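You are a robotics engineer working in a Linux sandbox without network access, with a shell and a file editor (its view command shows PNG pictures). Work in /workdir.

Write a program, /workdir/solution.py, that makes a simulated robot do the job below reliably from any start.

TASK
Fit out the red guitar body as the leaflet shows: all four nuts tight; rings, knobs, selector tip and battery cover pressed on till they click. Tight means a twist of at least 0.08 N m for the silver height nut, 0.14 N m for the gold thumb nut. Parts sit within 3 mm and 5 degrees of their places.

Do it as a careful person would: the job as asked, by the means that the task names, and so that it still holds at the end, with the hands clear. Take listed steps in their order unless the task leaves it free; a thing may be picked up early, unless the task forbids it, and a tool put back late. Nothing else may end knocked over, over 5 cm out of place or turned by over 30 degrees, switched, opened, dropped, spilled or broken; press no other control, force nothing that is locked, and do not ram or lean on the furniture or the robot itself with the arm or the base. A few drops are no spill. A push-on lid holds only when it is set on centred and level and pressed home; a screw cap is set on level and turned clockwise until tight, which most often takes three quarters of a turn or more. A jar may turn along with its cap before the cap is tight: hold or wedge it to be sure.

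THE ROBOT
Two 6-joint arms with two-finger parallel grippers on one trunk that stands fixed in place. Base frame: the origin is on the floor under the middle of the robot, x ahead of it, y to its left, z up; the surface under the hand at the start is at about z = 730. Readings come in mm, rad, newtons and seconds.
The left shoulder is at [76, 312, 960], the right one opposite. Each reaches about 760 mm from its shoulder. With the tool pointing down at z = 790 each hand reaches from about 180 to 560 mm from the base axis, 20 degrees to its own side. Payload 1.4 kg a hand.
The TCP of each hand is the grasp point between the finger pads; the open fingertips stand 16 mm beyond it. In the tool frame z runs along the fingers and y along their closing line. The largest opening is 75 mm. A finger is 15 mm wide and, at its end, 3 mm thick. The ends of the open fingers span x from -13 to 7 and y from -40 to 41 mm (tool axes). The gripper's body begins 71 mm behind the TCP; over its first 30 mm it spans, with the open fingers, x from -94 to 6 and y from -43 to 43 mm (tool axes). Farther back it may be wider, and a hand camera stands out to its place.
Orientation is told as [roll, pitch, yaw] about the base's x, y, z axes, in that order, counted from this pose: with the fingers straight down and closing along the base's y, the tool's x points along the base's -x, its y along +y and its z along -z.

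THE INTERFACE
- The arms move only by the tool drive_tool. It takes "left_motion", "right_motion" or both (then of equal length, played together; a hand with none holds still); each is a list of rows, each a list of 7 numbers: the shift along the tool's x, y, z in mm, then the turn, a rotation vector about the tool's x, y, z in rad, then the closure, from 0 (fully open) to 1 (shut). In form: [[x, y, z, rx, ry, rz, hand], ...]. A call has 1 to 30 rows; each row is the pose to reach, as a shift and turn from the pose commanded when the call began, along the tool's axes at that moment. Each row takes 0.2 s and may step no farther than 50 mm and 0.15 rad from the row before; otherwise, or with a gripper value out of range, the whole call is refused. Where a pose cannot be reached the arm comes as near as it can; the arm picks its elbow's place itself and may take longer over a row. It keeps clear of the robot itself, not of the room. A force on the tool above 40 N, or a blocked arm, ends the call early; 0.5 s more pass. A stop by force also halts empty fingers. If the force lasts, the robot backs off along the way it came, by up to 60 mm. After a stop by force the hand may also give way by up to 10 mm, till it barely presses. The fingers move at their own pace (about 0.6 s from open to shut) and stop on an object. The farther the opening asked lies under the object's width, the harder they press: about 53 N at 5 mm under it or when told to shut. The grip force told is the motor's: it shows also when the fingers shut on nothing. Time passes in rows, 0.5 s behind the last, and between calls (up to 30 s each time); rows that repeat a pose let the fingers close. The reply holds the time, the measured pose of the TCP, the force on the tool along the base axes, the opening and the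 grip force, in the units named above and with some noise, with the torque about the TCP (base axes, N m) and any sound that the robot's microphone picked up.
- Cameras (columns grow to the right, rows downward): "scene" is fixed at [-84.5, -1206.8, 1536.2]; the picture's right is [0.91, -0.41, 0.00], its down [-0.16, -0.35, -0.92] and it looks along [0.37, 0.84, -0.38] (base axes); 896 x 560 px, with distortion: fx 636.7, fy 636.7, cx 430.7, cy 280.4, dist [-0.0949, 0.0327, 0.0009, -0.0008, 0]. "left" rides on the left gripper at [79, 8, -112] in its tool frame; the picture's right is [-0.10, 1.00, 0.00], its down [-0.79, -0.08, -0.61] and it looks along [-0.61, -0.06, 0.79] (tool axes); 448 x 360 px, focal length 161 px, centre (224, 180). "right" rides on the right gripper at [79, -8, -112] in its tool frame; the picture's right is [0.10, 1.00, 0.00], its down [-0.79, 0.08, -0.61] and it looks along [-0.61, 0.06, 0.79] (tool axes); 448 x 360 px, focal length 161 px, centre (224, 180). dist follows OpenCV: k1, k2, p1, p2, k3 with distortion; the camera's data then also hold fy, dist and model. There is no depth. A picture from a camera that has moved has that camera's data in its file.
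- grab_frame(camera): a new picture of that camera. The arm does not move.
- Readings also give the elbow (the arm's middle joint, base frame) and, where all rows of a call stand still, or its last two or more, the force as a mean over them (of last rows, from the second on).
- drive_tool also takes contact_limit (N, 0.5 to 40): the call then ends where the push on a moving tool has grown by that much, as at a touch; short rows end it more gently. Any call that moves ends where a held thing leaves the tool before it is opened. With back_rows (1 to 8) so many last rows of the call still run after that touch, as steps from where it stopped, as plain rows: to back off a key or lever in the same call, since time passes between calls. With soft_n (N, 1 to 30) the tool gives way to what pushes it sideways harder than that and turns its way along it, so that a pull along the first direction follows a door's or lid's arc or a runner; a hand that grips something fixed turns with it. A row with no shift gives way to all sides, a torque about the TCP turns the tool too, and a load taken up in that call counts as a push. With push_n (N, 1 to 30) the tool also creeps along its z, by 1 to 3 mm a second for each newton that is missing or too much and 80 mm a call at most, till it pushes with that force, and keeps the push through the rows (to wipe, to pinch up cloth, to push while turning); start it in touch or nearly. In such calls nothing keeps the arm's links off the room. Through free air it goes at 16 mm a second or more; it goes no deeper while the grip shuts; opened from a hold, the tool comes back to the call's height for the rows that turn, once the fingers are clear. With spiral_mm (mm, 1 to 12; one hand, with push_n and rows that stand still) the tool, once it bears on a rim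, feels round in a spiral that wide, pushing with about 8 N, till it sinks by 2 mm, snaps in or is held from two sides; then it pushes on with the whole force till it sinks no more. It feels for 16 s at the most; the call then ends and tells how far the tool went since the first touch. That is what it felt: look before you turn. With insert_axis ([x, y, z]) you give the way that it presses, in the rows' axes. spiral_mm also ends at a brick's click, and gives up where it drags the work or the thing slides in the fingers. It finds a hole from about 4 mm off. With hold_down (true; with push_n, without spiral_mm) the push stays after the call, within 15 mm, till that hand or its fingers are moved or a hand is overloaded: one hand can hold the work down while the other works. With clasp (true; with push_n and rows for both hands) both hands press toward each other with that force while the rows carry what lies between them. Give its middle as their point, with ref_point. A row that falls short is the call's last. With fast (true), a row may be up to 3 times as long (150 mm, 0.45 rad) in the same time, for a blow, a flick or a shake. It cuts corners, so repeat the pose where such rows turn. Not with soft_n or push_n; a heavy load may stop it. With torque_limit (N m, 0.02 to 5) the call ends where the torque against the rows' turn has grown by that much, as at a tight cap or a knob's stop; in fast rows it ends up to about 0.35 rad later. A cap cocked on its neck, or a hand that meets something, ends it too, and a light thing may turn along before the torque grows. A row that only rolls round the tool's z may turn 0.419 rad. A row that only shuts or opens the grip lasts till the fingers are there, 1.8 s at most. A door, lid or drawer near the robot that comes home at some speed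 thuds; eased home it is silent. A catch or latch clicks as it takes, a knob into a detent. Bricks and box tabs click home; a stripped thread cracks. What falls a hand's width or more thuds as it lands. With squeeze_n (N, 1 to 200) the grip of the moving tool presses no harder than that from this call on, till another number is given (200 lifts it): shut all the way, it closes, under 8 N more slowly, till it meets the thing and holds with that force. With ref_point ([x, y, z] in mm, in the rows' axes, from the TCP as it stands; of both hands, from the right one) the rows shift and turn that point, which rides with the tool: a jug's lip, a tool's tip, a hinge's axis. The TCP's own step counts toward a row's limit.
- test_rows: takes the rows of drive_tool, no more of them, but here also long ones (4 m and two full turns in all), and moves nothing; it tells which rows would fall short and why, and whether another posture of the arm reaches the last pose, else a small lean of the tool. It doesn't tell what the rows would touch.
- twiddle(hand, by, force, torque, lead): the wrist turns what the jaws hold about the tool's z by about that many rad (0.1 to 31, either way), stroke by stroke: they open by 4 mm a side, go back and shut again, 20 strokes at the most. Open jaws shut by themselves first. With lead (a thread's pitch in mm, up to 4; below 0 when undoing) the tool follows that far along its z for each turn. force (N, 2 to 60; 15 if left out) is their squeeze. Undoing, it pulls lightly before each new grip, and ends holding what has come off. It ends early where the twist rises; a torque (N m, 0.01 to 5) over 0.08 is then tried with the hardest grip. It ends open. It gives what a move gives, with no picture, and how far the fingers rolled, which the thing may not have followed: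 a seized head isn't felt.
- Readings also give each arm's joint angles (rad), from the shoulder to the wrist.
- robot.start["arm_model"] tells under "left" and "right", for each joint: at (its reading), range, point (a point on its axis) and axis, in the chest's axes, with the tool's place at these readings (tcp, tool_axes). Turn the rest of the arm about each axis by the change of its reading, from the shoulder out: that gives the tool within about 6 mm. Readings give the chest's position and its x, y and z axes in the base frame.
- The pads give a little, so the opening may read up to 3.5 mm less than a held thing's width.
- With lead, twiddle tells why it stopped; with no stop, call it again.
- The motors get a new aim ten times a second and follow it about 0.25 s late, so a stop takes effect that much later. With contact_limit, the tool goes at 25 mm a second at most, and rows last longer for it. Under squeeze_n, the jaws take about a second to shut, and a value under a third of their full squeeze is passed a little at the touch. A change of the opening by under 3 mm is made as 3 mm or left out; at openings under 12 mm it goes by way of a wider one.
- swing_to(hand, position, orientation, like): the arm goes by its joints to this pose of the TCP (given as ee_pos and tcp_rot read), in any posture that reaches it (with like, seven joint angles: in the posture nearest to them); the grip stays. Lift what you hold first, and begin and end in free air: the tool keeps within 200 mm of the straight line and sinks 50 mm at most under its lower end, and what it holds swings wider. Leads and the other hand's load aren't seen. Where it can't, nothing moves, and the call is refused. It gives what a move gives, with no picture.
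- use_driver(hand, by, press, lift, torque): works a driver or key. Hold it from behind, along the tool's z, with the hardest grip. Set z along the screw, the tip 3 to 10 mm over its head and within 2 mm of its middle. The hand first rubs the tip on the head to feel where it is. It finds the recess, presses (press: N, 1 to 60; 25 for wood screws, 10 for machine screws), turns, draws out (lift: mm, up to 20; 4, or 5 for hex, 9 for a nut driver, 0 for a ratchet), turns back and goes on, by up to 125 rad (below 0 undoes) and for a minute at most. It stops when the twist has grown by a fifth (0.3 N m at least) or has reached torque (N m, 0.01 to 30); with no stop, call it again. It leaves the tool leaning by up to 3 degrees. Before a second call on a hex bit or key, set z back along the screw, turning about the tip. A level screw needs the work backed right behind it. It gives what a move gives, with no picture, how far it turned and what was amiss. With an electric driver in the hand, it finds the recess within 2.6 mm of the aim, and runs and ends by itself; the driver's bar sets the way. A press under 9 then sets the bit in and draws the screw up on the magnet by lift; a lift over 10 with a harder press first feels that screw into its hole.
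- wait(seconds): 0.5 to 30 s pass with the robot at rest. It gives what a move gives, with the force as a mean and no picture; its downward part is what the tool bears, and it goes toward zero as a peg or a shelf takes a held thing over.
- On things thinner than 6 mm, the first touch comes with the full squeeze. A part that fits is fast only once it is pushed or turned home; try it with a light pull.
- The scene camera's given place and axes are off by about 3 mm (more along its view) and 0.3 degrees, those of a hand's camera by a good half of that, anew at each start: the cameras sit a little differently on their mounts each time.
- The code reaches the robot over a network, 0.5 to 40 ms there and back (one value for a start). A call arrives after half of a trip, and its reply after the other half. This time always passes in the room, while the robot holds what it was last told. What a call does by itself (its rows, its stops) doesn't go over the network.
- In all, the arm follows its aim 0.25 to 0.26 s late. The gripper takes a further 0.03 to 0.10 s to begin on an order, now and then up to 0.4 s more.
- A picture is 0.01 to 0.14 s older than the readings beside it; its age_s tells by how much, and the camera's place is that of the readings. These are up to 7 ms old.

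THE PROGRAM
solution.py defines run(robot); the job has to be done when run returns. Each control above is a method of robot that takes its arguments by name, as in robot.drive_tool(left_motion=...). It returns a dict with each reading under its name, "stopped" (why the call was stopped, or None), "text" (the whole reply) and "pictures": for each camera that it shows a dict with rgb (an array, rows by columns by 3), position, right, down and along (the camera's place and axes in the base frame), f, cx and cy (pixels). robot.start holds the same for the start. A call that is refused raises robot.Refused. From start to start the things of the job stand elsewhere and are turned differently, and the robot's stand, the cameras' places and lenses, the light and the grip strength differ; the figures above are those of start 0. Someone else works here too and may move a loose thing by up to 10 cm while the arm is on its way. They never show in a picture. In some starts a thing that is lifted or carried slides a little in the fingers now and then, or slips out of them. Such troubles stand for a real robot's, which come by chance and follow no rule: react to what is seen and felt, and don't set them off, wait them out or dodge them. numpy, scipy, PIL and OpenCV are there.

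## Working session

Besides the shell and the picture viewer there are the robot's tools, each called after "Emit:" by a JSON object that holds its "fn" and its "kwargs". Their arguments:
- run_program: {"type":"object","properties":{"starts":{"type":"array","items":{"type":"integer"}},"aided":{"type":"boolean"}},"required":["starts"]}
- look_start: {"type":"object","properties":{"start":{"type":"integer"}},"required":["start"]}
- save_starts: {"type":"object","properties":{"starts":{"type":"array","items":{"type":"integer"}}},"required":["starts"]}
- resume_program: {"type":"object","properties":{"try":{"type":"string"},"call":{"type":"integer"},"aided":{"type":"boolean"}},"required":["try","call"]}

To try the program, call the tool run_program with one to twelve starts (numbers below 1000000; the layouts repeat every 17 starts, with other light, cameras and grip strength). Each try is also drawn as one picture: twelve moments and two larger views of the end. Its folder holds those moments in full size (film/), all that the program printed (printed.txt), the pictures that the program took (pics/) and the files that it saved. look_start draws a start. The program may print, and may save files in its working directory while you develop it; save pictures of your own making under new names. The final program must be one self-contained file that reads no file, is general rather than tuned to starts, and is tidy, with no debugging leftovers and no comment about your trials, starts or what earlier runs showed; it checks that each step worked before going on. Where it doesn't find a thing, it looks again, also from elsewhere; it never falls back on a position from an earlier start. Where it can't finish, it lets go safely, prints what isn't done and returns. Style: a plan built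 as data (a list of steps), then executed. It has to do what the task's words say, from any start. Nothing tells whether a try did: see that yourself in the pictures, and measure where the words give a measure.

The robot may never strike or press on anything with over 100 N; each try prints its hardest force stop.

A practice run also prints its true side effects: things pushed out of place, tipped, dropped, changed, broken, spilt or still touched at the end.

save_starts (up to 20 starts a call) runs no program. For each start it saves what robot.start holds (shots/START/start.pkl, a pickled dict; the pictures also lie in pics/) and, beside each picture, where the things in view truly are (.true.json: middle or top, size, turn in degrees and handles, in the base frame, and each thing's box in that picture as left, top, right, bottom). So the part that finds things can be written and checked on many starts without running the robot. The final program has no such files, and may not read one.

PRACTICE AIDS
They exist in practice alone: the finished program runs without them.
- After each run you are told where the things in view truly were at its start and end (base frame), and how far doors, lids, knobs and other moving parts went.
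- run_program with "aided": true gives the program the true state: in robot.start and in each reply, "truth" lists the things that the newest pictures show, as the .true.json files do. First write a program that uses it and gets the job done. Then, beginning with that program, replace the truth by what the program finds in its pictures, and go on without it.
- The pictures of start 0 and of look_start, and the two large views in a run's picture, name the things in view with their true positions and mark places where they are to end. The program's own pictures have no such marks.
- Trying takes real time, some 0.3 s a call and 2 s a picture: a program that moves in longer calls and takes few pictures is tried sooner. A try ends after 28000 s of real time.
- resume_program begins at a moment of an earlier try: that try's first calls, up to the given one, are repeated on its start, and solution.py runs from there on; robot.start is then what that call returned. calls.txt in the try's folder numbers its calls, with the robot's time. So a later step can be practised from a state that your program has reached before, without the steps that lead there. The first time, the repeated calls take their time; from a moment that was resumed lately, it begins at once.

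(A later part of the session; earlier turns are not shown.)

```bash
cd /workdir; cat dev/10_geom.py dev/20_shapes.py
```

```text
import base64
import contextlib
import functools
import itertools
import zlib
from dataclasses import dataclass, field
from types import SimpleNamespace

import cv2
import numpy as np
from scipy.spatial import ConvexHull

# ---------------------------------------------------------------- geometry

X, Y, Z = np.eye(3)
DOWN = np.diag([-1.0, 1.0, -1.0])  # tool axes with the fingers straight down


def unit(v):
    return v / (np.linalg.norm(v, axis=-1, keepdims=True) + 1e-12)


def cross(a, b):
    i, j = [1, 2, 0], [2, 0, 1]
    return a[..., i] * b[..., j] - a[..., j] * b[..., i]


def rot(vector):
    return cv2.Rodrigues(np.array(vector, float))[0]


def rotvec(R):
    return cv2.Rodrigues(np.ascontiguousarray(R, float))[0].ravel()


def frame(p=(0, 0, 0), R=np.eye(3)):
    T = np.eye(4)
    T[:3, :3], T[:3, 3] = R, p
    return T


def inv(T):
    return frame(-T[:3, :3].T @ T[:3, 3], T[:3, :3].T)


def apply(T, points):
    return np.asarray(points, float) @ T[:3, :3].T + T[:3, 3]


def nudge(T, twist):
    """T shifted by twist[:3] and turned about its own origin by twist[3:], in world axes."""
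    return frame(T[:3, 3] + twist[:3], rot(twist[3:]) @ T[:3, :3])


def twist_to(T, goal):
    return np.r_[goal[:3, 3] - T[:3, 3], rotvec(goal[:3, :3] @ T[:3, :3].T)]


def carry(origin, other):
    """The matrix that turns a twist about one origin into the same motion about another."""
    M = np.eye(6)
    M[:3, 3:] = cross(np.eye(3), other - origin).T
    return M


def raised(T, height):
    return frame(T[:3, 3] + height * Z, T[:3, :3])


def angle(a, b):
    return float(np.arccos(np.clip(unit(a) @ unit(b), -1, 1)))


def turn_onto(a, b):
    """The least rotation that takes direction a to direction b."""
    axis = cross(a, b)
    if np.linalg.norm(axis) < 1e-9:
        axis = cross(a, X if abs(a[0]) < 0.9 else Y)
    return rot(unit(axis) * angle(a, b))


def spread(shift, turn):
    """A diagonal pose covariance from standard deviations in mm and rad."""
    return np.diag(np.r_[np.broadcast_to(shift, 3), np.broadcast_to(turn, 3)] ** 2.0)


def circle(r, x=0.0, y=0.0, n=24):
    t = np.arange(n) * 2 * np.pi / n
    return np.c_[x + r * np.cos(t), y + r * np.sin(t)]


def rectangle(length, width, x=0.0, y=0.0, corner=0.0):
    signs = np.array([[1, 1], [-1, 1], [-1, -1], [1, -1]])
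    centres = signs * [length / 2 - corner, width / 2 - corner] + [x, y]
    if not corner:
        return centres
    t = np.arange(4)[:, None] * np.pi / 2 + np.linspace(0, np.pi / 2, 4)
    return (centres[:, None] + corner * np.stack([np.cos(t), np.sin(t)], -1)).reshape(-1, 2)


def at_height(outline, z):
    return np.c_[outline, np.full(len(outline), float(z))]


class Solid:
    """A convex body: its corners and its bounding planes."""

    def __init__(self, points):
        self.hull = ConvexHull(points)
        self.corners = np.asarray(points, float)[self.hull.vertices]
        self.planes = np.unique(self.hull.equations.round(5), axis=0)

    def blocks(self, points, eye):
        """Which lines of sight from the eye to these points pass through the body."""
        a = points @ self.planes[:, :3].T + self.planes[:, 3]
        b = (self.planes[:, :3] @ eye + self.planes[:, 3]) - a
        t = -a / np.where(np.abs(b) < 1e-9, 1e-9, b)
        enter = np.where(b < 0, t, 0).max(1)
        leave = np.where(b >= 0, t, 1).min(1)
        return (leave - enter) * np.linalg.norm(eye - points, axis=1) > 0.5

    def gap(self, points):
        """A lower bound of each point's distance from the body; negative inside."""
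        return (points @ self.planes[:, :3].T + self.planes[:, 3]).max(-1)


class Shape:
    """Convex solids, and samples along the edges that a picture of them may show.

    A sample is a row: point, direction, the normals of the two faces, whether it shows
    only as an outline, weight, and whether it is a pocket's rim (dark inside).
    """

    def __init__(self, step=2.5):
        self.step, self.solids, self.edges = step, [], np.zeros((0, 15))

    def line(self, a, b, n1, n2, smooth=False, weight=1.0, rim=False):
        length = np.linalg.norm(b - a)
        n = max(1, round(length / self.step))
        points = a + (b - a) * ((np.arange(n) + 0.5) / n)[:, None]
        rest = np.r_[unit(b - a), n1, n2, smooth, weight * length / n / self.step, rim]
        self.edges = np.vstack([self.edges, np.c_[points, np.tile(rest, (n, 1))]])
        return self

    def solid(self, *layers, weight=1.0):
        """Add the convex hull of (outline, height) layers."""
        body = Solid(np.vstack([at_height(*layer) for layer in layers]))
        self.solids.append(body)
        hull = body.hull
        for i, j in np.ndindex(hull.neighbors.shape):
            k = hull.neighbors[i, j]
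            n1, n2 = hull.equations[i, :3], hull.equations[k, :3]
            if weight and k > i and n1 @ n2 < 0.9999:
                a, b = hull.points[np.delete(hull.simplices[i], j)]
                self.line(a, b, n1, n2, n1 @ n2 > 0.6, weight)
        return self

    def prism(self, outline, low, high, weight=1.0):
        return self.solid((outline, low), (outline, high), weight=weight)

    def lathe(self, *profile, x=0.0, y=0.0, weight=1.0):
        """Add a turned body from (radius, height) pairs."""
        n = 24 if max(r for r, _ in profile) > 4 else 12
        return self.solid(*[(circle(r, x, y, n), z) for r, z in profile], weight=weight)

    def mark(self, outline, z, side=1, weight=1.0, rim=False):
        """Add a closed line on a face that looks up (side 1) or down (side -1)."""
        points = at_height(outline, z)
        for a, b in zip(points, np.roll(points, -1, 0)):
            self.line(a, b, side * Z, side * Z, False, weight, rim)
        return self

    def rounded(self, inset):
        """Draw the edges in a little, as they show on a body whose edges are rounded."""
        n1, n2 = self.edges[:, 6:9], self.edges[:, 9:12]
        alike = (n1 * n2).sum(1, keepdims=True)
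        self.edges[:, :3] -= inset * (n1 + n2) / (1 + alike) * (alike < 0.9999)
        return self

    def corners(self):
        return np.vstack([body.corners for body in self.solids])

    def blocks(self, points, eye):
        hidden = np.zeros(len(points), bool)
        for body in self.solids:
            hidden |= body.blocks(points, eye)
        return hidden

    def gap(self, points):
        return np.min([body.gap(points) for body in self.solids], 0)

    def seen_from(self, eye):
        """The edge samples that an eye at this place in the shape's own frame can see."""
        e = self.edges
        sight = unit(eye - e[:, :3])
        f1, f2 = (sight * e[:, 6:9]).sum(1), (sight * e[:, 9:12]).sum(1)
        e = e[np.where(e[:, 12] > 0, f1 * f2 < 0, np.maximum(f1, f2) > 0.12)]
        return e[~self.blocks(e[:, :3] + 0.5 * (e[:, 6:9] + e[:, 9:12]), eye)]

    def outline_only(self):
        shape = Shape()
        shape.edges = self.edges
        return shape


# ---------------------------------------------------------------- the things of the job (mm)

TABLE_Z, BOARD_Z, BODY_Z = 730.0, 742.0, 778.0
SHAFT_X = 27.6


def pickup_shape():
    side = rectangle(37.3, 69.1, corner=2)
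    shape = Shape().solid((side, -11), (side, 11.6), (rectangle(35.3, 67.1, corner=1), 12.6))
    shape.prism(rectangle(34, 66), -13, -11, weight=0).mark(rectangle(36.3, 68.1), 12.7, weight=0.5)
    for x in (-9, 9):
        for y in (np.arange(6) - 2.5) * 10.2:
            shape.mark(circle(2.5, x, y, 6), 13.6, weight=0.6)
    return shape


def bar_shape(width, length, half, y, bore):
    shape = Shape().prism(rectangle(width, length), -half, half)
    return shape.mark(circle(bore, 0, y, 10), half).mark(circle(bore, 0, -y, 10), half).rounded(0.15)


def plate_shape():
    shape = Shape().prism(rectangle(92, 30, corner=9), -2, 1.3)
    for x in (-SHAFT_X, SHAFT_X):
        shape.lathe((8.5, -16.5), (10, -15), (10, -2), x=x, weight=0.5).lathe((5.3, 1.3), (5.3, 3), x=x, weight=0)
        shape.lathe((2.7, 1.3), (2.7, 13.6), (1, 16.5), x=x, weight=1.5)
    return shape.rounded(-0.1)


def selector_shape():
    shape = Shape(2).lathe((8.6, -21), (8.6, -6), weight=0.6).lathe((16, -6), (16, -5))
    return shape.lathe((7.5, -5), (7.5, 4.5)).lathe((1.8, 4.5), (1.8, 18.5), (0.7, 20.5), weight=1.5)


def battery_shape():
    shape = Shape().prism(rectangle(44.8, 25.4, -1.5), -8.5, 8.5)
    return shape.prism(rectangle(3, 18, 22.4), -3, 3, weight=0).rounded(0.35)


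def ring_shape():
    outer, inner = rectangle(52, 92), rectangle(39.6, 72.1)
    shape = Shape()
    shape.edges = Shape().prism(outer, -4, 4).mark(inner, 4).mark(inner, -4).rounded(0.25).edges
    for i in range(4):
        shape.prism(np.array([outer[i - 1], outer[i], inner[i], inner[i - 1]]), -4, 4, weight=0)
    return shape


def nut_shape(r, half, bore):
    shape = Shape(2).lathe((r, -half), (r, half))
    return shape.mark(circle(bore, n=10), half).mark(circle(bore, n=10), -half, -1).rounded(0.15)


def knob_shape():
    shape = Shape(2).lathe((10.6, -7.9), (10, 5.3), (8.6, 8.4)).lathe((10, -8.5), (10, -7.9), weight=0)
    return shape.mark(circle(8.5), 8.5, weight=1.5).mark(circle(3.2, n=10), -8.5, -1, weight=0.3)


def tip_shape():
    dome = [(5.9 * np.cos(t), 5 + 4.6 * np.sin(t)) for t in (0, 0.45, 0.9, 1.35)]
    return Shape(1.5).lathe((6, -9.5), *dome).mark(circle(2.1, n=10), -9.5, -1)


def cover_shape():
    shape = Shape().prism(rectangle(66, 58, corner=2.7), -4, -0.9)
    return shape.prism(rectangle(33, 11.2), -0.9, 9, weight=0.4).prism(rectangle(56, 48), -9, -4, weight=0).rounded(0.3)


def finger_shape(side):
    """One finger about the TCP, with its inner face at y = 0, and the outline that the camera sees."""
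    def section(front, back, outer, outer_back):
        return np.array([[front, 0], [front, outer], [back, outer_back], [back, 0]]) * [1, side]
    waist = (section(7, -22, 5.2, 3), -7)
    shape = Shape(2).solid((section(7, -5, 2, 2), 15.5), waist, weight=0)
    shape.solid(waist, (section(8, -80, 26, 12), -64), weight=0)
    facing = unit(np.array([0.6, 0, -0.8]))
    for nodes in ([[8.1, 0.7, 13.7], [6.8, 4.2, 3.5], [6.8, 5.2, -7.5], [7.7, 20.4, -47.5]],
                  [[-3.7, -0.4, 13.7], [-17, -0.4, -1.5], [-49.5, 1.9, -37.5]]):
        nodes = np.array(nodes) * [1, side, 1]
        for a, b in zip(nodes, nodes[1:]):
            shape.line(a, b, facing, facing)
    return shape


FINGERS = {side: finger_shape(side) for side in (-1, 1)}
PALM = Shape().prism(rectangle(104, 96, -42), -101, -60, weight=0).lathe((34, -240), (34, -101), x=-44, weight=0)


def hand_pieces(width):
    return [(FINGERS[side], frame([0, side * width / 2, 0])) for side in (-1, 1)] + [(PALM, np.eye(4))]


# The guitar body's frame lies in its top face, with x toward the neck.
OUTLINE = np.array([
    (-170, 0), (-167, 35), (-160, 66), (-144, 97), (-119, 118), (-91, 126), (-56, 124), (-35, 114), (-10, 97),
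    (10, 90), (30, 88), (50, 93), (81, 104), (116, 108), (147, 102), (167, 90), (172, 77), (162, 60), (131, 50),
    (111, 35), (106, 19), (106, -22), (94, -48), (107, -73), (107, -94), (93, -106), (71, -109), (40, -100),
    (15, -90), (-5, -87), (-30, -92), (-56, -106), (-81, -123), (-111, -126), (-137, -117), (-154, -97),
    (-165, -63), (-169, -30)], float)
BOARD = rectangle(850, 330, 3.2, -20.1)
TAIL_X, TAIL_Y, TAIL_TOP = -126.5, 41.0, 25.0
BRIDGE_X, BRIDGE_Y, BRIDGE_TOP = -79.3, 37.0, 21.0
PICKUP_X = (-28.5, 47.6)
PLATE_AT, BATTERY_AT, SELECTOR_AT = (-94.0, -83.1), (-88.5, 88.0), (65.7, -78.2)


def pocket_shapes():
    corner = np.array([[49.5, 27.4], [21.2, 27.4], [21.2, 48]]) / 2
    half = np.vstack([corner, corner[::-1] * [-1, 1]])
    outlines = {"silver pickup": rectangle(38.9, 70.9, PICKUP_X[0]), "black pickup": rectangle(38.9, 70.9, PICKUP_X[1]),
                "plate": rectangle(79.2, 21.7, *PLATE_AT), "battery": np.vstack([half, -half]) + BATTERY_AT,
                "selector": circle(9.5, *SELECTOR_AT, 16)}
    return {name: Shape(3).mark(outline, 0, rim=True) for name, outline in outlines.items()}


def body_shape():
    shape, depth = Shape(), BOARD_Z - BODY_Z
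    x, y = OUTLINE.T
    for part in (x <= -30, (x >= -35) & (x <= 50), (x >= 30) & (y > 0), (x >= 40) & (x <= 107) & (y < 95)):
        shape.prism(OUTLINE[part], depth, -0.5, weight=0)
    return shape


def posts_shape():
    shape = Shape(2)
    for x, y, top in ((TAIL_X, TAIL_Y, TAIL_TOP), (BRIDGE_X, BRIDGE_Y, BRIDGE_TOP)):
        for side in (-1, 1):
            shape.lathe((2.2, 0), (2.2, top - 1.5), (1, top), x=x, y=side * y)
    return shape


POCKETS, BODY, POSTS = pocket_shapes(), body_shape(), posts_shape()
BOARD_EDGE = Shape(10).mark(BOARD, BOARD_Z - BODY_Z, weight=0.7)
BOARD_EDGE.solids = BODY.solids
```

```bash
cd /workdir; cat dev/25_kinds.py dev/30_fit.py
```

```text
# ---------------------------------------------------------------- the parts and the ways to hold them

FULL_OPENING = 75.0
ROUND = 24  # so many turns about its axis stand for all those of a round part
PAD = np.array([[7, 16], [-7, 16], [-22, -10], [7, -10]], float)  # a finger's inner face (x, z)
LEANS = 48  # steps of the fingers' direction about the closing line


def hand_points():
    """Points on the hand, with the side (-1, 0 or 1) with which each opens and whether it is a fingertip's."""
    finger = [(x, y, 16, 1) for x in (-7.5, -2.5, 2.5, 7) for y in (0, 2.5)]
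    finger += [(x, y, z, 1) for back, outer, z in ((-10.5, 3.4, 11), (-13.5, 4, 6), (-17, 4.6, 0), (-22, 5.2, -7))
               for x in (back, 7) for y in (0, outer)]
    finger += [(x, y, z, 0) for back, outer, z in ((-36, 10, -21), (-50, 15, -35), (-92, 20, -50), (-92, 25, -64))
               for x, y in ((back, 0), (back, outer / 2), (back / 2, outer * 0.7), (8, 0), (8, outer))]
    points = [(x, side * y, z, side, tip) for x, y, z, tip in finger for side in (-1, 1)]
    body = [(x, z) for x in (-94, -70, -45, -20, 8) for z in (-66,)] + [(-94, -101), (8, -101)]
    points += [(x, y, z, 0, 0) for x, z in body for y in np.linspace(-44, 44, 6)]
    camera = ((58, -108), (72, -98), (88, -104), (100, -120))
    points += [(x, y, z, 0, 0) for x, z in camera for y in np.linspace(-30, 30, 4)]
    points += [(-44 + x, y, z, 0, 0) for z in (-150, -230) for x, y in circle(36, n=6)]
    points = np.array(points, float)
    return points[:, :3], points[:, 3:4] * Y, points[:, 4] > 0


HAND, HAND_SIDE, HAND_TIP = hand_points()


def hand_at(width):
    return HAND + HAND_SIDE * np.asarray(width, float)[..., None, None] / 2


@dataclass(eq=False)
class Pinch:
    """Two opposite sides of a part: the middle between them, the closing line, the width,
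    and half of the line along which the pads should touch."""
    centre: tuple
    axis: np.ndarray
    width: float
    line: np.ndarray
    cost: float = 0.0
    room: float = 8.0  # how far each finger stands off before it closes
    final: bool = True  # whether the part can be fitted in this hold

    @property
    def opening(self):
        return min(self.width + 2 * self.room, FULL_OPENING)


@dataclass(eq=False)
class Kind:
    name: str
    shape: Shape
    pinches: list
    turns: int = 2  # how many turns about its z leave it the same
    two_sided: bool = False  # the same upside down
    topple: float = 0.0  # the slant (rad) from which it is sure to fall upright
    lies: tuple = (Z,)  # which of its axes may point up where it is found
    rests: tuple = (Z,)  # and which when it is set down

    def __post_init__(self):
        self.corners = self.shape.corners()
        self.round = self.turns == ROUND
        self.radius = np.linalg.norm(self.corners[:, :2], axis=1).max()
        self.bottom, self.top = self.corners[:, 2].min(), self.corners[:, 2].max()
        alike = [rot(2 * np.pi * i / self.turns * Z) for i in range(self.turns)]
        self.alike = np.array([frame(R=R) for R in alike + [R @ rot(np.pi * Y) for R in alike if self.two_sided]])

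    def pad_spots(self, pinch, R):
        """Where on the pads a pinch may lie, the best place for each height, with the length that they touch."""
        spots = np.array([[x, 0, z] for x in np.arange(-8, 14.0) for z in np.arange(0, 25.0)])
        across = cross(pinch.axis, unit(pinch.line))
        touch = np.linspace(-1, 1, 15)[:, None] * pinch.line + np.array([-2, 0, 2])[:, None, None] * across
        edges = np.roll(PAD, -1, 0) - PAD
        inward = unit(np.c_[-edges[:, 1], edges[:, 0]])
        on_pad = (touch @ R + spots[:, None, None])[..., ::2] @ inward.T - (PAD * inward).sum(1)
        lengths = np.clip(on_pad.min(-1) + 0.5, 0, 1).mean(-1) * 2 * np.linalg.norm(pinch.line)
        held = np.minimum(0.7 * lengths.min(1) + 0.3 * lengths.mean(1), 12) - 0.03 * np.abs(spots[:, 0] - 1)
        best = set()
        for up in self.lies:
            if abs(up @ pinch.axis) < 0.5 and abs(up @ R[:, 2]) > 0.3 and (self.two_sided or up @ R[:, 2] < 0):
                levels = (spots @ (up @ R) / max(1, self.top / 5)).round()
                best |= {np.where(levels == level, held, 0).argmax() for level in np.unique(levels[held > 2.5])}
        return [(spots[i], held[i]) for i in sorted(best)]

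    def grasps(self):
        """The tool's poses in the part's frame, and for each its pinch, its lean and its cost."""
        poses, rows = [], []
        for (i, pinch), lean in itertools.product(enumerate(self.pinches), range(LEANS)):
            along = rot(2 * np.pi * lean / LEANS * pinch.axis) @ (-Z if abs(pinch.axis[2]) < 0.5 else X)
            R = np.c_[cross(pinch.axis, along), pinch.axis, along]
            for spot, held in self.pad_spots(pinch, R):
                T = frame(pinch.centre - R @ spot, R)
                if self.shape.gap(apply(T, hand_at(pinch.width + 2) + 2 * Z)).min() > 0:
                    poses.append(T)
                    rows.append((i, lean, pinch.cost + 8 / held, pinch.width, pinch.opening, pinch.final))
        pinch, lean, cost, width, opening, final = np.array(rows).T
        return SimpleNamespace(poses=np.array(poses), pinch=pinch.astype(int), lean=lean.astype(int),
                               cost=cost, width=width, opening=opening, final=final > 0)

    def toppled(self):
        """For each slant, and each grasp of the part held so aslant, the like grasp of the upright part."""
        g, steps, found = self.grasps, round(self.topple * LEANS / (2 * np.pi)), {}
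        for step, j in itertools.product(range(-steps, steps + 1), range(len(g.cost))):
            R = rot(2 * np.pi * step / LEANS * g.poses[j, :3, 1])
            place = resting(self, R, self.bottom * Z) @ g.poses[j, :, 3]
            like = (g.pinch == g.pinch[j]) & (g.lean == (g.lean[j] + step) % LEANS)
            far = np.where(like, np.abs(g.poses[:, 2, 3] - place[2]), np.inf)
            found.setdefault(step, []).append(far.argmin() if like.any() else j)
        return found


def resting(kind, R, spot):
    """The pose in which a part that is turned so stands on a spot."""
    return frame(spot - (kind.corners @ R.T)[:, 2].min() * Z, R)


def wall_pinches(centre, axis, width, reach):
    along = cross(Z, axis)
    return [Pinch(centre * axis + s * along, side * axis, width, 4 * Z, 1, final=False)
            for s in (-reach, 0, reach) for side in (-1, 1)]


SIDES = (Z, X, -X)
PICKUP_PINCHES = [Pinch((0, 0, 3), X, 38, 10 * Z), Pinch((0, 0, 0), Y, 70, 12 * Z, 3),
                  Pinch((0, 0, 0), Z, 26, 12 * X, 1, final=False)]
TAILPIECE = Kind("tailpiece", bar_shape(18, 102, 6.5, 41, 3.8),
                 [Pinch((0, y, 0), X, 18, 6.5 * Z, abs(y) / 15, final=abs(y) < 30) for y in (0, -22, 22, -44, 44)]
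                 + [Pinch((0, 0, 0), Z, 13, 9 * X, 1, final=False)], lies=SIDES + (-Z,), rests=SIDES)
HEIGHT_NUT = Kind("height nut", nut_shape(9.9, 4, 2.7),
                  [Pinch((0, 0, 0), Y, 20, 4 * Z), Pinch((0, 0, 0), Z, 8, 8 * X, 1, final=False)],
                  ROUND, True, 0.55, lies=(Z, X), rests=(Z, X))
BRIDGE = Kind("bridge", bar_shape(14, 92, 5, 37, 3.3),
              [Pinch((0, y, 0), X, 14, 5 * Z, abs(y) / 15, final=abs(y) < 30) for y in (0, -20, 20, -40, 40)]
              + [Pinch((0, 0, 0), Z, 10, 7 * X, 1, final=False)], lies=SIDES + (-Z,), rests=SIDES)
THUMB_NUT = Kind("thumb nut", nut_shape(10.4, 6, 3.3),
                 [Pinch((0, 0, 0), Y, 21, 6 * Z), Pinch((0, 0, 0), Z, 12, 8 * X, 1, final=False)],
                 ROUND, True, 0.55, lies=(Z, X), rests=(Z, X))
SILVER_PICKUP, BLACK_PICKUP = (Kind(colour + " pickup", pickup_shape(), PICKUP_PINCHES, topple=0.4,
                                    lies=SIDES + (-Z,), rests=SIDES) for colour in ("silver", "black"))
RING = Kind("ring", ring_shape(),
            [Pinch((0, 0, 0), X, 52, 4 * Z), *wall_pinches(41, Y, 10, 9), *wall_pinches(22.9, X, 6.2, 24)])
BATTERY = Kind("battery", battery_shape(),
               [Pinch((0, 0, 0), Y, 26, 8.5 * Z), Pinch((0, 0, 0), X, 48, 8.5 * Z, 1),
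                Pinch((0, 0, 0), Z, 17, 12 * Y, 1, final=False)], topple=0.4, lies=(Z, Y, -Y, -Z), rests=(Z, Y, -Y))
SELECTOR = Kind("selector", selector_shape(),
                [Pinch((0, 0, 0), Y, 15, 4.5 * Z, room=7), Pinch((0, 0, 12), Y, 3.6, 7 * Z, 2.5, room=10),
                 Pinch((0, 0, -5.5), Y, 32, 4 * Z, 3, final=False)], ROUND, lies=(Z, X))
PLATE = Kind("control plate", plate_shape(),
             [Pinch((x, 0, -0.3), Y, 30, 8 * X, abs(x) / 15, final=not x) for x in (0, -SHAFT_X, SHAFT_X)]
             + [Pinch((SHAFT_X, 0, 9), rot(turn * Z) @ X, 5.4, 5 * Z, 2, final=False) for turn in np.arange(8) * np.pi / 4],
             lies=(Z, Y, -Y), topple=0.3)
COVER = Kind("battery cover", cover_shape(),
             [Pinch((0, 0, 4), Y, 11.2, 5 * Z), Pinch((0, 0, 4), X, 33, 5 * Z, 0.5)], topple=0.4)
TIP = Kind("selector tip", tip_shape(), [Pinch((0, 0, -1.5), Y, 12, 7.5 * Z)], ROUND, topple=0.27,
           lies=(Z, X), rests=(Z, X))
KNOB = Kind("knob", knob_shape(), [Pinch((0, 0, -1), Y, 21, 7 * Z), Pinch((0, 0, 0), Z, 17, 8 * X, 1, final=False)],
            ROUND, topple=0.4, lies=(Z, X, -Z), rests=(Z, X))
KINDS = [TAILPIECE, HEIGHT_NUT, BRIDGE, THUMB_NUT, SILVER_PICKUP, BLACK_PICKUP, RING, BATTERY, SELECTOR, PLATE,
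         COVER, TIP, KNOB]


@dataclass(eq=False)
class Part:
    kind: Kind
    pose: np.ndarray
    cov: np.ndarray
    fitted: bool = False

    @property
    def place(self):
        return self.pose[:3, 3]

    @property
    def upright(self):
        return (abs(self.pose[2, 2]) if self.kind.two_sided else self.pose[2, 2]) > 0.9995

# ---------------------------------------------------------------- fitting shapes to pictures


class View:
    """A hand camera's picture, the camera's pose, and the things that hide parts of it."""

    def __init__(self, picture, pose, screens=()):
        self.rgb = np.ascontiguousarray(picture["rgb"])
        self.pixels = self.rgb.astype(np.float32)
        self.f = picture["f"]
        self.centre = np.array([picture["cx"], picture["cy"]]) - 0.5
        self.size = np.array(self.rgb.shape[1::-1])
        self.pose, self.screens = pose, list(screens)

    @property
    def eye(self):
        return self.pose[:3, 3]

    def move(self, change):
        """Correct the camera's pose, and with it that of the hand."""
        self.pose, self.tool = change @ self.pose, change @ self.tool
        self.screens = [(shape, change @ T) for shape, T in self.screens]

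    def project(self, points):
        local = (points - self.eye) @ self.pose[:3, :3]
        depth = np.maximum(local[..., 2], 1.0)
        return local[..., :2] / depth[..., None] * self.f + self.centre, depth

    def rays(self, uv):
        xy = (np.asarray(uv, float) - self.centre) / self.f
        return unit(np.concatenate([xy, np.ones_like(xy[..., :1])], -1) @ self.pose[:3, :3].T)

    def shows(self, points, margin=2, screens=()):
        uv, depth = self.project(points)
        ok = (depth > 20) & (uv > margin).all(1) & (uv < self.size - 1 - margin).all(1)
        for shape, T in [*self.screens, *screens]:
            if ok.any():
                back = inv(T)
                ok[ok] = ~shape.blocks(apply(back, points[ok]), apply(back, self.eye))
        return ok


def sample(image, uv, how=cv2.INTER_LINEAR):
    uv = uv.astype(np.float32)
    return cv2.remap(image, uv[..., 0], uv[..., 1], how, borderMode=cv2.BORDER_REPLICATE)


def edge_evidence(view, pieces, T, reach, screens=()):
    """Look across each visible model edge for colour steps.

    pieces are (shape, pose in the model's frame). Gives the edge points, the derivative of
    their offset (px) by the model's twist, their weights, and the offsets and strengths
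    of the three best steps at each.
    """
    rows = []
    for shape, local in pieces:
        pose = T @ local
        e = shape.seen_from(apply(inv(pose), view.eye))
        rows.append(np.c_[apply(pose, e[:, :3]), e[:, 3:6] @ pose[:3, :3].T, e[:, 13:]])
    e = np.vstack(rows)
    e = e[view.shows(e[:, :3], 2, screens)]
    if len(e) < 3:
        return None
    points = e[:, :3]
    uv, depth = view.project(points)
    along = view.project(points + 0.1 * e[:, 3:6])[0] - uv
    weight = e[:, 6] * np.minimum(np.linalg.norm(along, axis=1) * 10, 1.5)
    along = unit(along)
    normal = np.c_[-along[:, 1], along[:, 0]]
    steps = np.arange(-reach - 1.5, reach + 1.6, 0.5)
    line = uv[:, None] + steps[:, None] * normal[:, None]
    profile = sum(sample(view.pixels, line + s * along[:, None], cv2.INTER_CUBIC)
                  for s in (-0.8, 0, 0.8)) / 3
    change = profile[:, 3:] - profile[:, :-3]
    steps = (steps[3:] + steps[:-3]) / 2
    size = np.where(e[:, 7:] > 0, np.maximum(change[..., 0], 0) * 1.5, np.linalg.norm(change, axis=2))
    before, middle, after = size[:, :-2], size[:, 1:-1], size[:, 2:]
    peak = np.where((middle > before) & (middle >= after), middle, 0)
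    offset = steps[1:-1] + 0.25 * np.clip((after - before) / (2 * middle - before - after + 1e-3), -1, 1)
    near_best = cv2.dilate(size, np.ones((1, 11), np.uint8))[:, 1:-1]
    strength = peak ** 2 / (peak ** 2 + 18 ** 2) * np.minimum(1.6 * peak / (near_best + 1e-3), 1) ** 2
    best = np.argsort(-strength * np.exp(-0.5 * (offset / reach) ** 2), 1)[:, :3]
    pull = np.c_[normal * view.f, -((uv - view.centre) * normal).sum(1)] / depth[:, None]
    pull = pull @ view.pose[:3, :3].T
    slope = np.c_[pull, cross(points - T[:3, 3], pull)]
    return points, slope, weight, np.take_along_axis(offset, best, 1), np.take_along_axis(strength, best, 1)


@dataclass
class Fit:
    pose: np.ndarray
    information: np.ndarray  # what the pictures alone tell of the pose
    score: float = 0.0  # the share of the visible edges that were found
    amount: float = 0.0  # how much edge was visible


def fit(views, pieces, start, cov, reaches=(5, 3, 2), prior=None, screens=()):
    """Move a model from its start pose until its edges lie on those of the pictures."""
    if isinstance(pieces, Shape):
        pieces = [(pieces, np.eye(4))]
    prior = start if prior is None else prior
    stiffness = np.linalg.inv(cov)
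    result = Fit(start, np.zeros((6, 6)))
    for reach in reaches:
        found = [edge_evidence(view, pieces, result.pose, reach, screens) for view in views]
        found = [f for f in found if f is not None]
        if not found:
            break
        _, slope, weight, offset, strength = (np.concatenate(part) for part in zip(*found))
        home, step = twist_to(result.pose, prior), np.zeros(6)
        for sigma in np.geomspace(0.55 * reach, max(0.2 * reach, 0.6), 6):
            match = strength * np.exp(-0.5 * ((offset - (slope @ step)[:, None]) / sigma) ** 2)
            share = match / (match.sum(1, keepdims=True) + 0.1)
            trust = weight / max(sigma, 0.8) ** 2
            information = slope.T @ (slope * (trust * share.sum(1))[:, None])
            wish = slope.T @ (trust * (share * offset).sum(1))
            step = np.linalg.solve(information + stiffness, wish + stiffness @ home)
        match = strength * np.exp(-0.5 * ((offset - (slope @ step)[:, None]) / 0.7) ** 2)
        result = Fit(nudge(result.pose, step), information, weight @ match.max(1) / weight.sum(), weight.sum())
    return result
```

```bash
cd /workdir; cat dev/40_arm.py dev/45_hand.py dev/50_body.py
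```

```text
# ---------------------------------------------------------------- the arms

JOINTS = [0, 1, 3, 4, 5, 6]  # the readings of the six real joints
FRICTION = np.array([6, 25, 15, 12, 9, 10]) * 1e-3  # how far each joint trails its command


def read_pose(reply, side):
    roll, pitch, yaw = reply[side + "_tcp_rot"]
    return frame(reply[side + "_ee_pos"], rot(yaw * Z) @ rot(pitch * Y) @ rot(roll * X) @ DOWN)


class Chain:
    """The kinematics of one arm: a turning shoulder, three joints in one plane, and a wrist."""

    def __init__(self, start, side):
        model = start["arm_model"][side]
        self.low, self.high = np.array(model["range"])[JOINTS].T
        self.points = np.array(model["point"])[JOINTS] + start["chest position"]
        self.axes = unit(np.array(model["axis"])[JOINTS])
        self.tool = frame(np.add(model["tcp"], start["chest position"]), np.array(model["tool_axes"]).T)
        self.tool, axes, self.points = self.links(-np.array(model["at"])[JOINTS])
        self.axes, self.tool[:3, :3] = axes.round(), self.tool[:3, :3].round()
        self.mirror, self.shoulder = -self.axes[0, 2], self.points[0]
        self.points[:, 1] = self.shoulder[1]
        self.points[4] = self.points[5] = self.points[3] + Z * (self.points[4, 2] - self.points[3, 2])
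        self.wrist = apply(inv(self.tool), self.points[4]) * [1, 0, 1]
        self.tool[:3, 3] = self.points[4] - self.tool[:3, :3] @ self.wrist

    def links(self, q):
        """The tool's pose, and each joint's axis and place."""
        R, t, axes, points = np.eye(3), np.zeros(3), [], []
        for axis, point, turn in zip(self.axes, self.points, q):
            axes.append(R @ axis)
            points.append(R @ point + t)
            R = R @ rot(axis * turn)
            t = points[-1] - R @ point
        return frame(t, R) @ self.tool, np.array(axes), np.array(points)

    def forward(self, q):
        return self.links(q)[0]

    def jacobian(self, q, origin=None):
        T, axes, points = self.links(q)
        return np.vstack([cross(axes, (T[:3, 3] if origin is None else origin) - points).T, axes.T])

    def inverse(self, T):
        """The joint angles for one pose or many; NaN where it is too far or too near."""
        offset, upper, fore, hand = np.diff(self.points[:5], axis=0)
        wrist = T[..., :3, :3] @ self.wrist + T[..., :3, 3] - self.shoulder
        azimuth = np.arctan2(wrist[..., 1], wrist[..., 0])
        c, s = np.cos(azimuth)[..., None], np.sin(azimuth)[..., None]
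        out, side, up = c * T[..., 0, :3] + s * T[..., 1, :3], c * T[..., 1, :3] - s * T[..., 0, :3], T[..., 2, :3]
        pitch = np.arctan2(out[..., 2], up[..., 2]) % (2 * np.pi)
        swing = np.arccos(np.clip(-self.mirror * side[..., 2], -1, 1))
        u = np.cos(pitch)[..., None] * out - np.sin(pitch)[..., None] * up
        roll = self.mirror * np.arctan2(u[..., 1], u[..., 0])
        r = np.hypot(wrist[..., 0], wrist[..., 1]) - offset[0] - hand[2] * np.sin(pitch)
        z = wrist[..., 2] - offset[2] - hand[2] * np.cos(pitch)
        a, b = np.linalg.norm(upper), np.linalg.norm(fore)
        cosine = (r * r + z * z - a * a - b * b) / (2 * a * b)
        bend = np.arccos(np.where(np.abs(cosine) <= 1, cosine, np.nan))
        lift = np.arctan2(r, z) - np.arctan2(b * np.sin(bend), a + b * np.cos(bend))
        elbow = bend - np.arctan2(fore[0], fore[2])
        return np.stack([-self.mirror * azimuth, lift, elbow, pitch - lift - elbow, swing, roll], -1)

    def room(self, q):
        """How far (rad) these angles stay from the joints' limits and from a straight elbow."""
        low = np.maximum(self.low, [-1.3, -9, 0.55, -9, 0.5, -9])
        high = np.minimum(self.high, [1.3, 9, 9, 9, 2.6, 9])
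        return np.nan_to_num(np.minimum(q - low, high - q), nan=-1).min(-1)

    def gravity(self, q):
        """Roughly the weight's torque (N m) about each joint."""
        T, axes, points = self.links(q)
        masses = [(1.3, points[2], 2), (1.0, points[3], 3), (0.9, apply(T, [-44, 0, -125]), 6)]
        return sum(-0.00981 * m * cross(axes, p - points)[:, 2] * (np.arange(6) < n) for m, p, n in masses)


def camera_pose(picture):
    axes = np.c_[picture["right"], picture["down"], picture["along"]]
    return frame(picture["position"], rot(rotvec(axes)))


class Geometry:
    """Where a hand and its camera truly are over the guitar body, given what the motors read.

    The unknowns are the pose of the robot's base, each joint's offset and sag, the first
    joint's play and the tool's seat. They are learnt from sightings of the body and the board.
    """

    SPREAD = np.r_[0.01, [0.03] * 2, [0.05] * 3, 0.002, 0.002, 0.008, 0.01, 0.1, [0.3] * 3, [0.002] * 3]
    USUAL = np.r_[np.zeros(6), 0.001, 0, 0.01, 0.02, -0.5, np.zeros(6)]
    BASE_SPREAD = np.array([30, 30, 3, 0.01, 0.01, 0.1])

    def __init__(self, start, side):
        self.chain = Chain(start, side)
        self.mount = inv(read_pose(start, side)) @ camera_pose(start["pictures"][side])
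        self.reset(frame([0, 0, BODY_Z]))

    def reset(self, body):
        """Start anew from a rough pose of the body in the base frame."""
        self.body, self.rough, self.errors, self.sightings = body, body, self.USUAL.copy(), []
        self.cov = np.diag(np.r_[self.BASE_SPREAD, self.SPREAD] ** 2)

    def basis(self, q, lag=0.0):
        return np.c_[np.eye(6), np.diag(self.chain.gravity(q))[:, 1:5], np.eye(6)[:, 0] * lag]

    def seat(self):
        return frame(self.errors[11:14], rot(self.errors[14:]))

    def tool(self, q, lag=0.0):
        return inv(self.body) @ self.chain.forward(q + self.basis(q, lag) @ self.errors[:11]) @ self.seat()

    def rough_joints(self, goals):
        """About the readings for each of these tool poses."""
        return self.chain.inverse(self.body @ goals) - self.errors[:6]

    def joints(self, goal):
        """The readings at which the tool is truly at the goal."""
        q = self.chain.inverse(self.body @ goal @ inv(self.seat()))
        return q - self.basis(q - self.errors[:6]) @ self.errors[:11] if np.isfinite(q).all() else q

    def slope(self, q, lag, origin):
        """How the unknowns shift and turn a frame at this origin that rides with the hand."""
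        basis, T = self.basis(q, lag), self.tool(q, lag)
        back = np.kron(np.eye(2), self.body[:3, :3].T)
        joints = back @ self.chain.jacobian(q + basis @ self.errors[:11], apply(self.body, origin))
        seat = carry(T[:3, 3], origin) @ np.kron(np.eye(2), T[:3, :3])
        wobble = joints * [8e-4, 8e-4, 8e-4, 2e-3, 2e-3, 2e-3]
        return np.c_[-carry(np.zeros(3), origin) @ back, joints @ basis, seat], wobble @ wobble.T + spread(0.2, 5e-4)

    def doubt(self, q, lag, origin=np.zeros(3)):
        """The covariance of where the hand's camera sees a frame at the origin."""
        J, noise = self.slope(q, lag, origin)
        return J @ self.cov @ J.T + noise

    def learn(self, q, lag, camera, result):
        """Take in a fit of the body to a picture that was taken to be from this camera pose."""
        noise = self.slope(q, lag, np.zeros(3))[1]
        weight = result.information @ np.linalg.inv(np.eye(6) + noise @ result.information)
        self.sightings.append((q, lag, inv(camera) @ result.pose, weight))
        stiffness = np.r_[self.BASE_SPREAD, self.SPREAD] ** -2
        for _ in range(2):
            A = np.diag(stiffness)
            b = stiffness * np.r_[twist_to(self.body, self.rough), self.USUAL - self.errors]
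            for q, lag, seen, weight in self.sightings:
                miss = twist_to(np.eye(4), self.tool(q, lag) @ self.mount @ seen)
                J = self.slope(q, lag, np.zeros(3))[0]
                weight = weight / max(1, miss @ weight @ miss / 12) ** 0.5
                A, b = A + J.T @ weight @ J, b - J.T @ weight @ miss
            self.cov = np.linalg.inv(A)
            step = self.cov @ b
            self.body, self.errors = nudge(self.body, step[:6]), self.errors + step[6:]

    def fit_mount(self, pictures, width):
        """Find the camera's place on the hand from the outline of the open fingers."""
        pieces = [(shape.outline_only(), T) for shape, T in hand_pieces(width)[:2]]
        views = [View(picture, self.mount) for picture in pictures]
        result = fit(views, pieces, np.eye(4), spread(1.7, 0.002), (7, 5, 3, 2))
        if result.score > 0.5:
            self.mount = inv(result.pose) @ self.mount


# ---------------------------------------------------------------- driving a hand

SAFE_Z = 62.0  # over the body's top face, nothing of the job stands this high
PARKED = np.array([-0.75, 0.05, 1.75, 1.35, 1.57, 0.0])
SHAKE = FRICTION * [1, 1, -1, 1, 1, 1]
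USUAL_TRIM = np.array([0, -3, -3, 0, 0, 0]) * 1e-3
STIFFNESS = np.array([80, 80, 80, 10, 10, 10]) * 1e3  # N mm per rad
HAND_CORNERS = np.array([[x, y, z] for x, z in ((7, 16), (-6, 16), (-94, -71), (100, -100)) for y in (-40, 40)], float)


class Trouble(Exception):
    """A step did not go as it should."""


class Hand:
    """One arm with its gripper and camera. Poses are the true ones, in the guitar body's frame."""

    def __init__(self, robot, side):
        self.robot, self.side = robot, side
        self.geometry = Geometry(robot.start, side)
        self.chain, self.given_mount = self.geometry.chain, self.geometry.mount
        self.opening, self.load, self.hold = FULL_OPENING, None, None
        self.take(robot.start)
        self.aim, self.trim = self.q, USUAL_TRIM

    def take(self, reply):
        self.reply = reply
        self.q = self.chain.inverse(read_pose(reply, self.side))
        self.width = reply[self.side + "_width"]

    @property
    def lag(self):
        return float(np.clip(self.aim[0] - self.q[0], -0.008, 0.008))

    @property
    def pose(self):
        return self.geometry.tool(self.q, self.lag)

    def joints(self, goal):
        q = self.geometry.joints(goal)
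        if self.chain.room(q) < -0.03:
            raise Trouble("out of reach")
        return q

    def play(self, path, **options):
        """Run through these joint angles, one a row. False if the robot stopped on the way."""
        closure = 1 - self.opening / FULL_OPENING
        for i in range(0, len(path), 24):
            back = inv(self.chain.forward(self.aim))
            steps = [back @ self.chain.forward(q) for q in path[i:i + 24]]
            rows = [[*T[:3, 3].tolist(), *rotvec(T[:3, :3]).tolist(), closure] for T in steps]
            self.take(self.robot.drive_tool(**{self.side + "_motion": rows}, **options))
            self.aim = path[i + len(rows) - 1]
            if self.reply["stopped"] or "out of reach" in self.reply["text"]:
                self.relax()
                return False
        return True

    def relax(self):
        """Command the pose that the hand is in, so that it presses on nothing."""
        self.aim, side = self.q, self.side
        with contextlib.suppress(self.robot.Refused):
            self.take(self.robot.swing_to(hand=side, position=self.reply[side + "_ee_pos"],
                                          orientation=self.reply[side + "_tcp_rot"],
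                                          like=self.reply[side + "_joint angles"]))

    def grip(self, opening, **options):
        self.opening = float(np.clip(opening, 0, FULL_OPENING))
        return self.play([self.aim], **options)

    def paced(self, path, step=40.0, turn=0.11):
        """Rows along a path of joint angles from the present aim, with a gentle start and end."""
        path = np.array([self.aim, *path])
        poses = [self.chain.forward(q) for q in path]
        moves = np.array([twist_to(a, b) for a, b in zip(poses, poses[1:])])
        cost = np.maximum(np.linalg.norm(moves[:, :3], axis=1) / step, np.linalg.norm(moves[:, 3:], axis=1) / turn)
        done = np.r_[0, np.cumsum(cost + 1e-6)]
        n = int(np.ceil(done[-1])) + 1
        share = np.cumsum(np.minimum(np.minimum(np.arange(n) + 0.5, n - 0.5 - np.arange(n)), 1))
        return list(np.array([np.interp(share / share[-1] * done[-1], done, column) for column in path.T]).T)

    def line(self, start, goal, n=6):
        twist = twist_to(start, goal)
        return [self.joints(nudge(start, twist * t)) for t in np.linspace(0, 1, n + 1)[1:]]

    def lowest(self, T):
        points = HAND_CORNERS if self.load is None else np.vstack([HAND_CORNERS, apply(self.hold, self.load.kind.corners)])
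        return apply(T, points)[:, 2].min()

    def travel(self, goal, rest=2):
        """Go through free air, high over the work; the goal is a pose or joint angles."""
        end = goal if goal.ndim == 1 else self.joints(goal)
        poses = [self.geometry.tool(q) for q in np.linspace(self.aim, end, 13)]
        floor = SAFE_Z if np.linalg.norm(twist_to(poses[0], poses[-1]) * [1, 1, 0, 60, 60, 60]) > 30 else -np.inf
        path = [self.geometry.joints(raised(T, max(0, floor - self.lowest(T)))) for T in poses]
        path = [q for q in path if self.chain.room(q) > -0.05]
        if not self.play(self.paced(path + [end]) + [end] * rest):
            raise Trouble("the arm met something on its way")

    def glide(self, goal, force=None, shake=1.0, step=5.0):
        """Go straight to a pose, leading each joint by its friction, and shake the joints to rest on it."""
        start = self.pose
        way = twist_to(start, goal)
        n = int(np.ceil(max(np.linalg.norm(way[:3]) / step, np.linalg.norm(way[3:]) / 0.06)))
        line = np.array([self.q, *self.line(start, goal, n)])
        path = list(line[1:] + FRICTION * np.clip(np.diff(line, axis=0) * n / 0.002, -1, 1))
        if shake:
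            path += [line[-1] + shake * s * SHAKE for s in np.repeat([1.1, -1.0, 0.9, -0.8], 2)] + [line[-1]]
        lead = self.trim + (0 if force is None else self.strain(force))
        if not self.play(self.in_rows([q + lead for q in path + path[-1:] * (0 if shake else 2)])):
            raise Trouble("the hand met something")
        return twist_to(goal, self.pose)

    def settle(self, goal, within=0.8, step=10.0):
        """Come to rest on a pose in free air, learning what the joints fall short by."""
        for i in range(4):
            miss = self.glide(goal, shake=1.3 if i else 1.1, step=step)
            self.trim = np.clip(self.trim + 0.6 * (self.joints(goal) - self.q), -0.5 * FRICTION, 0.5 * FRICTION)
            if np.linalg.norm(miss[:3] * [1, 1, 0.5]) < within:
                break

    def rates(self):
        """How the TCP moves with each joint."""
        return self.geometry.body[:3, :3].T @ self.chain.jacobian(self.q)[:3]

    def dip(self, depth):
        """Go down (or up) a little by the shoulder alone, which alone keeps its line in spite of the friction."""
        turn, aim = -depth / self.rates()[2, 1], self.aim.copy()
        aim[1] = self.q[1] + self.trim[1] + np.sign(turn) * FRICTION[1]
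        if not self.play([aim + share * turn * np.eye(6)[1] for share in (0, 0.33, 0.67, 1)]):
            raise Trouble("the hand met something")

    def over(self, goal, height):
        """The pose from which a dip by this height ends on the goal."""
        way = self.rates()[:, 1]
        return frame(goal[:3, 3] + way * height / way[2], goal[:3, :3])

    def circle(self, start, centre, turn, force=0.0, **options):
        """Turn the tool about the upright line through the centre, from the start pose."""
        n = int(np.ceil(abs(turn) / 0.11))
        about = [frame(centre, rot(t * Z)) @ frame(-centre) for t in np.linspace(0, turn, n + 1)]
        line = np.array([self.joints(T @ start) for T in about])
        path = line + FRICTION * np.clip(np.gradient(line, axis=0) / 0.004, -1, 1) + self.trim
        if force:
            path += [self.strain(-force * Z, apply(inv(start), centre), q) for q in line]
        return self.play(self.in_rows(path), **options)

    def wiggle(self, force=2.0, size=3.0, rows=12):
        """Push down with the shoulder and the elbow, and stir the wrist so that the load slides into a hole."""
        strain = self.strain(-force * Z)
        aim = self.q + self.trim + strain + FRICTION * np.sign(strain) * [0, 1, 0, 0, 0, 0]
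        turns = np.arange(rows) * np.pi / 2.5
        stir = size * np.sin(np.linspace(0.5, np.pi, rows))[:, None] ** 0.5 * FRICTION
        stir *= np.c_[0 * turns, 0 * turns, 0 * turns, np.cos(turns), np.sin(turns), 0 * turns]
        self.play(self.in_rows(aim + stir))

    def strain(self, force, point=None, q=None):
        """How far each joint's command has to lead so that a point of the tool pushes with this force."""
        q = self.q if q is None else q
        point = point if point is not None else np.zeros(3) if self.load is None else self.hold[:3, 3]
        jacobian = self.chain.jacobian(q, apply(self.chain.forward(q), point))[:3]
        return jacobian.T @ (self.geometry.body[:3, :3] @ force) / STIFFNESS

    def press(self, force, point=None):
        """Push straight down with a force that grows and fades; gives the pose under the full force."""
        rest, strain = self.q + self.trim, self.strain(-force * Z, point)
        self.play(self.in_rows([rest + strain * s for s in (*np.linspace(0, 1, 7)[1:], 1, 1)]))
        pose, heard = self.pose, self.reply["text"]
        note(tag='press', e=self.aim - self.q, strain=strain)
        self.play(self.in_rows([self.q + self.trim + strain * s for s in (0.7, 0.35, 0, 0)]))
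        return pose, heard

    def in_rows(self, path):
        """The path, with steps that are too long for a row cut up."""
        rows, last = [], self.aim
        for q in path:
            move = twist_to(self.chain.forward(last), self.chain.forward(q))
            n = int(max(np.linalg.norm(move[:3]) / 42, np.linalg.norm(move[3:]) / 0.13)) + 1
            rows += list(np.linspace(last, q, n + 1)[1:])
            last = q
        return rows

    def look(self):
        picture = self.robot.grab_frame(camera=self.side)["pictures"][self.side]
        self.q = self.chain.inverse(camera_pose(picture) @ inv(self.given_mount))
        T = self.pose
        view = View(picture, T @ self.geometry.mount, [(shape, T @ local) for shape, local in hand_pieces(self.width)])
        view.picture, view.tool, view.q, view.lag = picture, T, self.q, self.lag
        return view

    def gaze(self, target, distance, tilt, turn=0.0, lean=0.0):
        """The tool pose from which the camera sees the target clear of the fingers."""
        out = target - apply(inv(self.geometry.body), self.chain.shoulder)
        R = rot(np.arctan2(out[1], out[0]) * Z) @ rot(lean * X) @ rot(-tilt * Y) @ rot(turn * Z) @ DOWN
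        return frame(target - R @ (self.geometry.mount[:3, 3] + distance * unit(np.array([-0.17, 0, 1]))), R)

    def reachable_gaze(self, target, distance, tilt=0.0, turn=0.0, lean=0.0):
        """The gaze nearest to the one asked that the arm can take, or None."""
        for more in (0, 0.15, -0.15, 0.3, -0.3, 0.45, 0.6, 0.75):
            for farther in (0, 30, 60):
                T = self.gaze(target, distance + farther, tilt + more, turn, lean)
                if self.chain.room(self.geometry.rough_joints(T)) > 0.08 and self.lowest(T) > SAFE_Z:
                    return T
        return None


# ---------------------------------------------------------------- finding the guitar body


def spot_body(view):
    """The pose of the red body's outline in a picture, in the frame of the camera's pose."""
    cell, half = 4.0, 52
    rgb = view.pixels
    red = np.where((rgb[..., 0] > 1.7 * rgb[..., 1:].max(2)) & (rgb[..., 0] > 45), 1, -1).astype(np.float32)
    xs, ys = np.meshgrid(np.arange(50, 1000, cell), np.arange(-550, 550, cell))
    ground = np.stack([xs, ys, np.full_like(xs, BODY_Z)], -1)
    plan = sample(red, view.project(ground)[0]) * view.shows(ground.reshape(-1, 3)).reshape(xs.shape)
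    best = (0, None)
    for yaw in np.arange(72) * np.pi / 36:
        outline = (OUTLINE @ rot(yaw * Z)[:2, :2].T / cell + half).round().astype(np.int32)
        stencil = cv2.polylines(np.zeros((2 * half + 1,) * 2, np.float32), [outline], True, -1, 9)
        match = cv2.matchTemplate(plan.astype(np.float32), cv2.fillPoly(stencil, [outline], 1), cv2.TM_CCORR)
        _, score, _, (i, j) = cv2.minMaxLoc(match)
        if score / np.abs(stencil).sum() > best[0]:
            best = (score / np.abs(stencil).sum(), frame(ground[j + half, i + half], rot(yaw * Z)))
    return best[1] if best[0] > 0.3 else None


def learn_from(hand, view, marks):
    """Fit the body's marks to a picture, let the arm learn from it, and put the view right."""
    geometry = hand.geometry
    cov = geometry.doubt(view.q, view.lag)
    starts = [np.eye(4)]
    if not geometry.sightings:
        starts = [frame([x, y, 0], rot(yaw * Z)) for x in (-12, 0, 12) for y in (-12, 0, 12) for yaw in (-0.07, 0, 0.07)]
    reaches = (8, 6, 4, 3, 2) if len(geometry.sightings) < 6 else (4, 3, 2)
    result = max((fit([view], marks, T, cov, reaches, np.eye(4)) for T in starts), key=lambda r: r.score * r.amount)
    if result.score < 0.55 or result.amount < (20 if geometry.sightings else 90):
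        return False
    geometry.learn(view.q, view.lag, view.pose, result)
    view.move(geometry.tool(view.q, view.lag) @ inv(view.tool))
    view.move(inv(fit([view], marks, np.eye(4), geometry.doubt(view.q, view.lag), (3, 2)).pose))
    return True


def find_body(hand, marks):
    """Look for the body from one place after another, until its pockets are made out."""
    geometry, views = hand.geometry, []
    for x, y, distance in ((510, 0, 330), (510, 0, 260), (500, 150, 330), (500, -150, 330), (400, 0, 380), (620, 0, 380)):
        geometry.reset(frame([0, 0, BODY_Z]))
        goal = hand.reachable_gaze(np.array([x, y, 0.0]), distance, 0.3)
        if goal is None:
            continue
        hand.travel(goal, 4)
        view = hand.look()
        view.move(geometry.body)
        body = spot_body(view)
        if body is not None:
            geometry.reset(body)
            hand.travel(hand.reachable_gaze(np.array([-20.0, 0, 0]), 240, 0.3), 4)
            if learn_from(hand, hand.look(), marks):
                return
    raise Trouble("the guitar body was not found")
```

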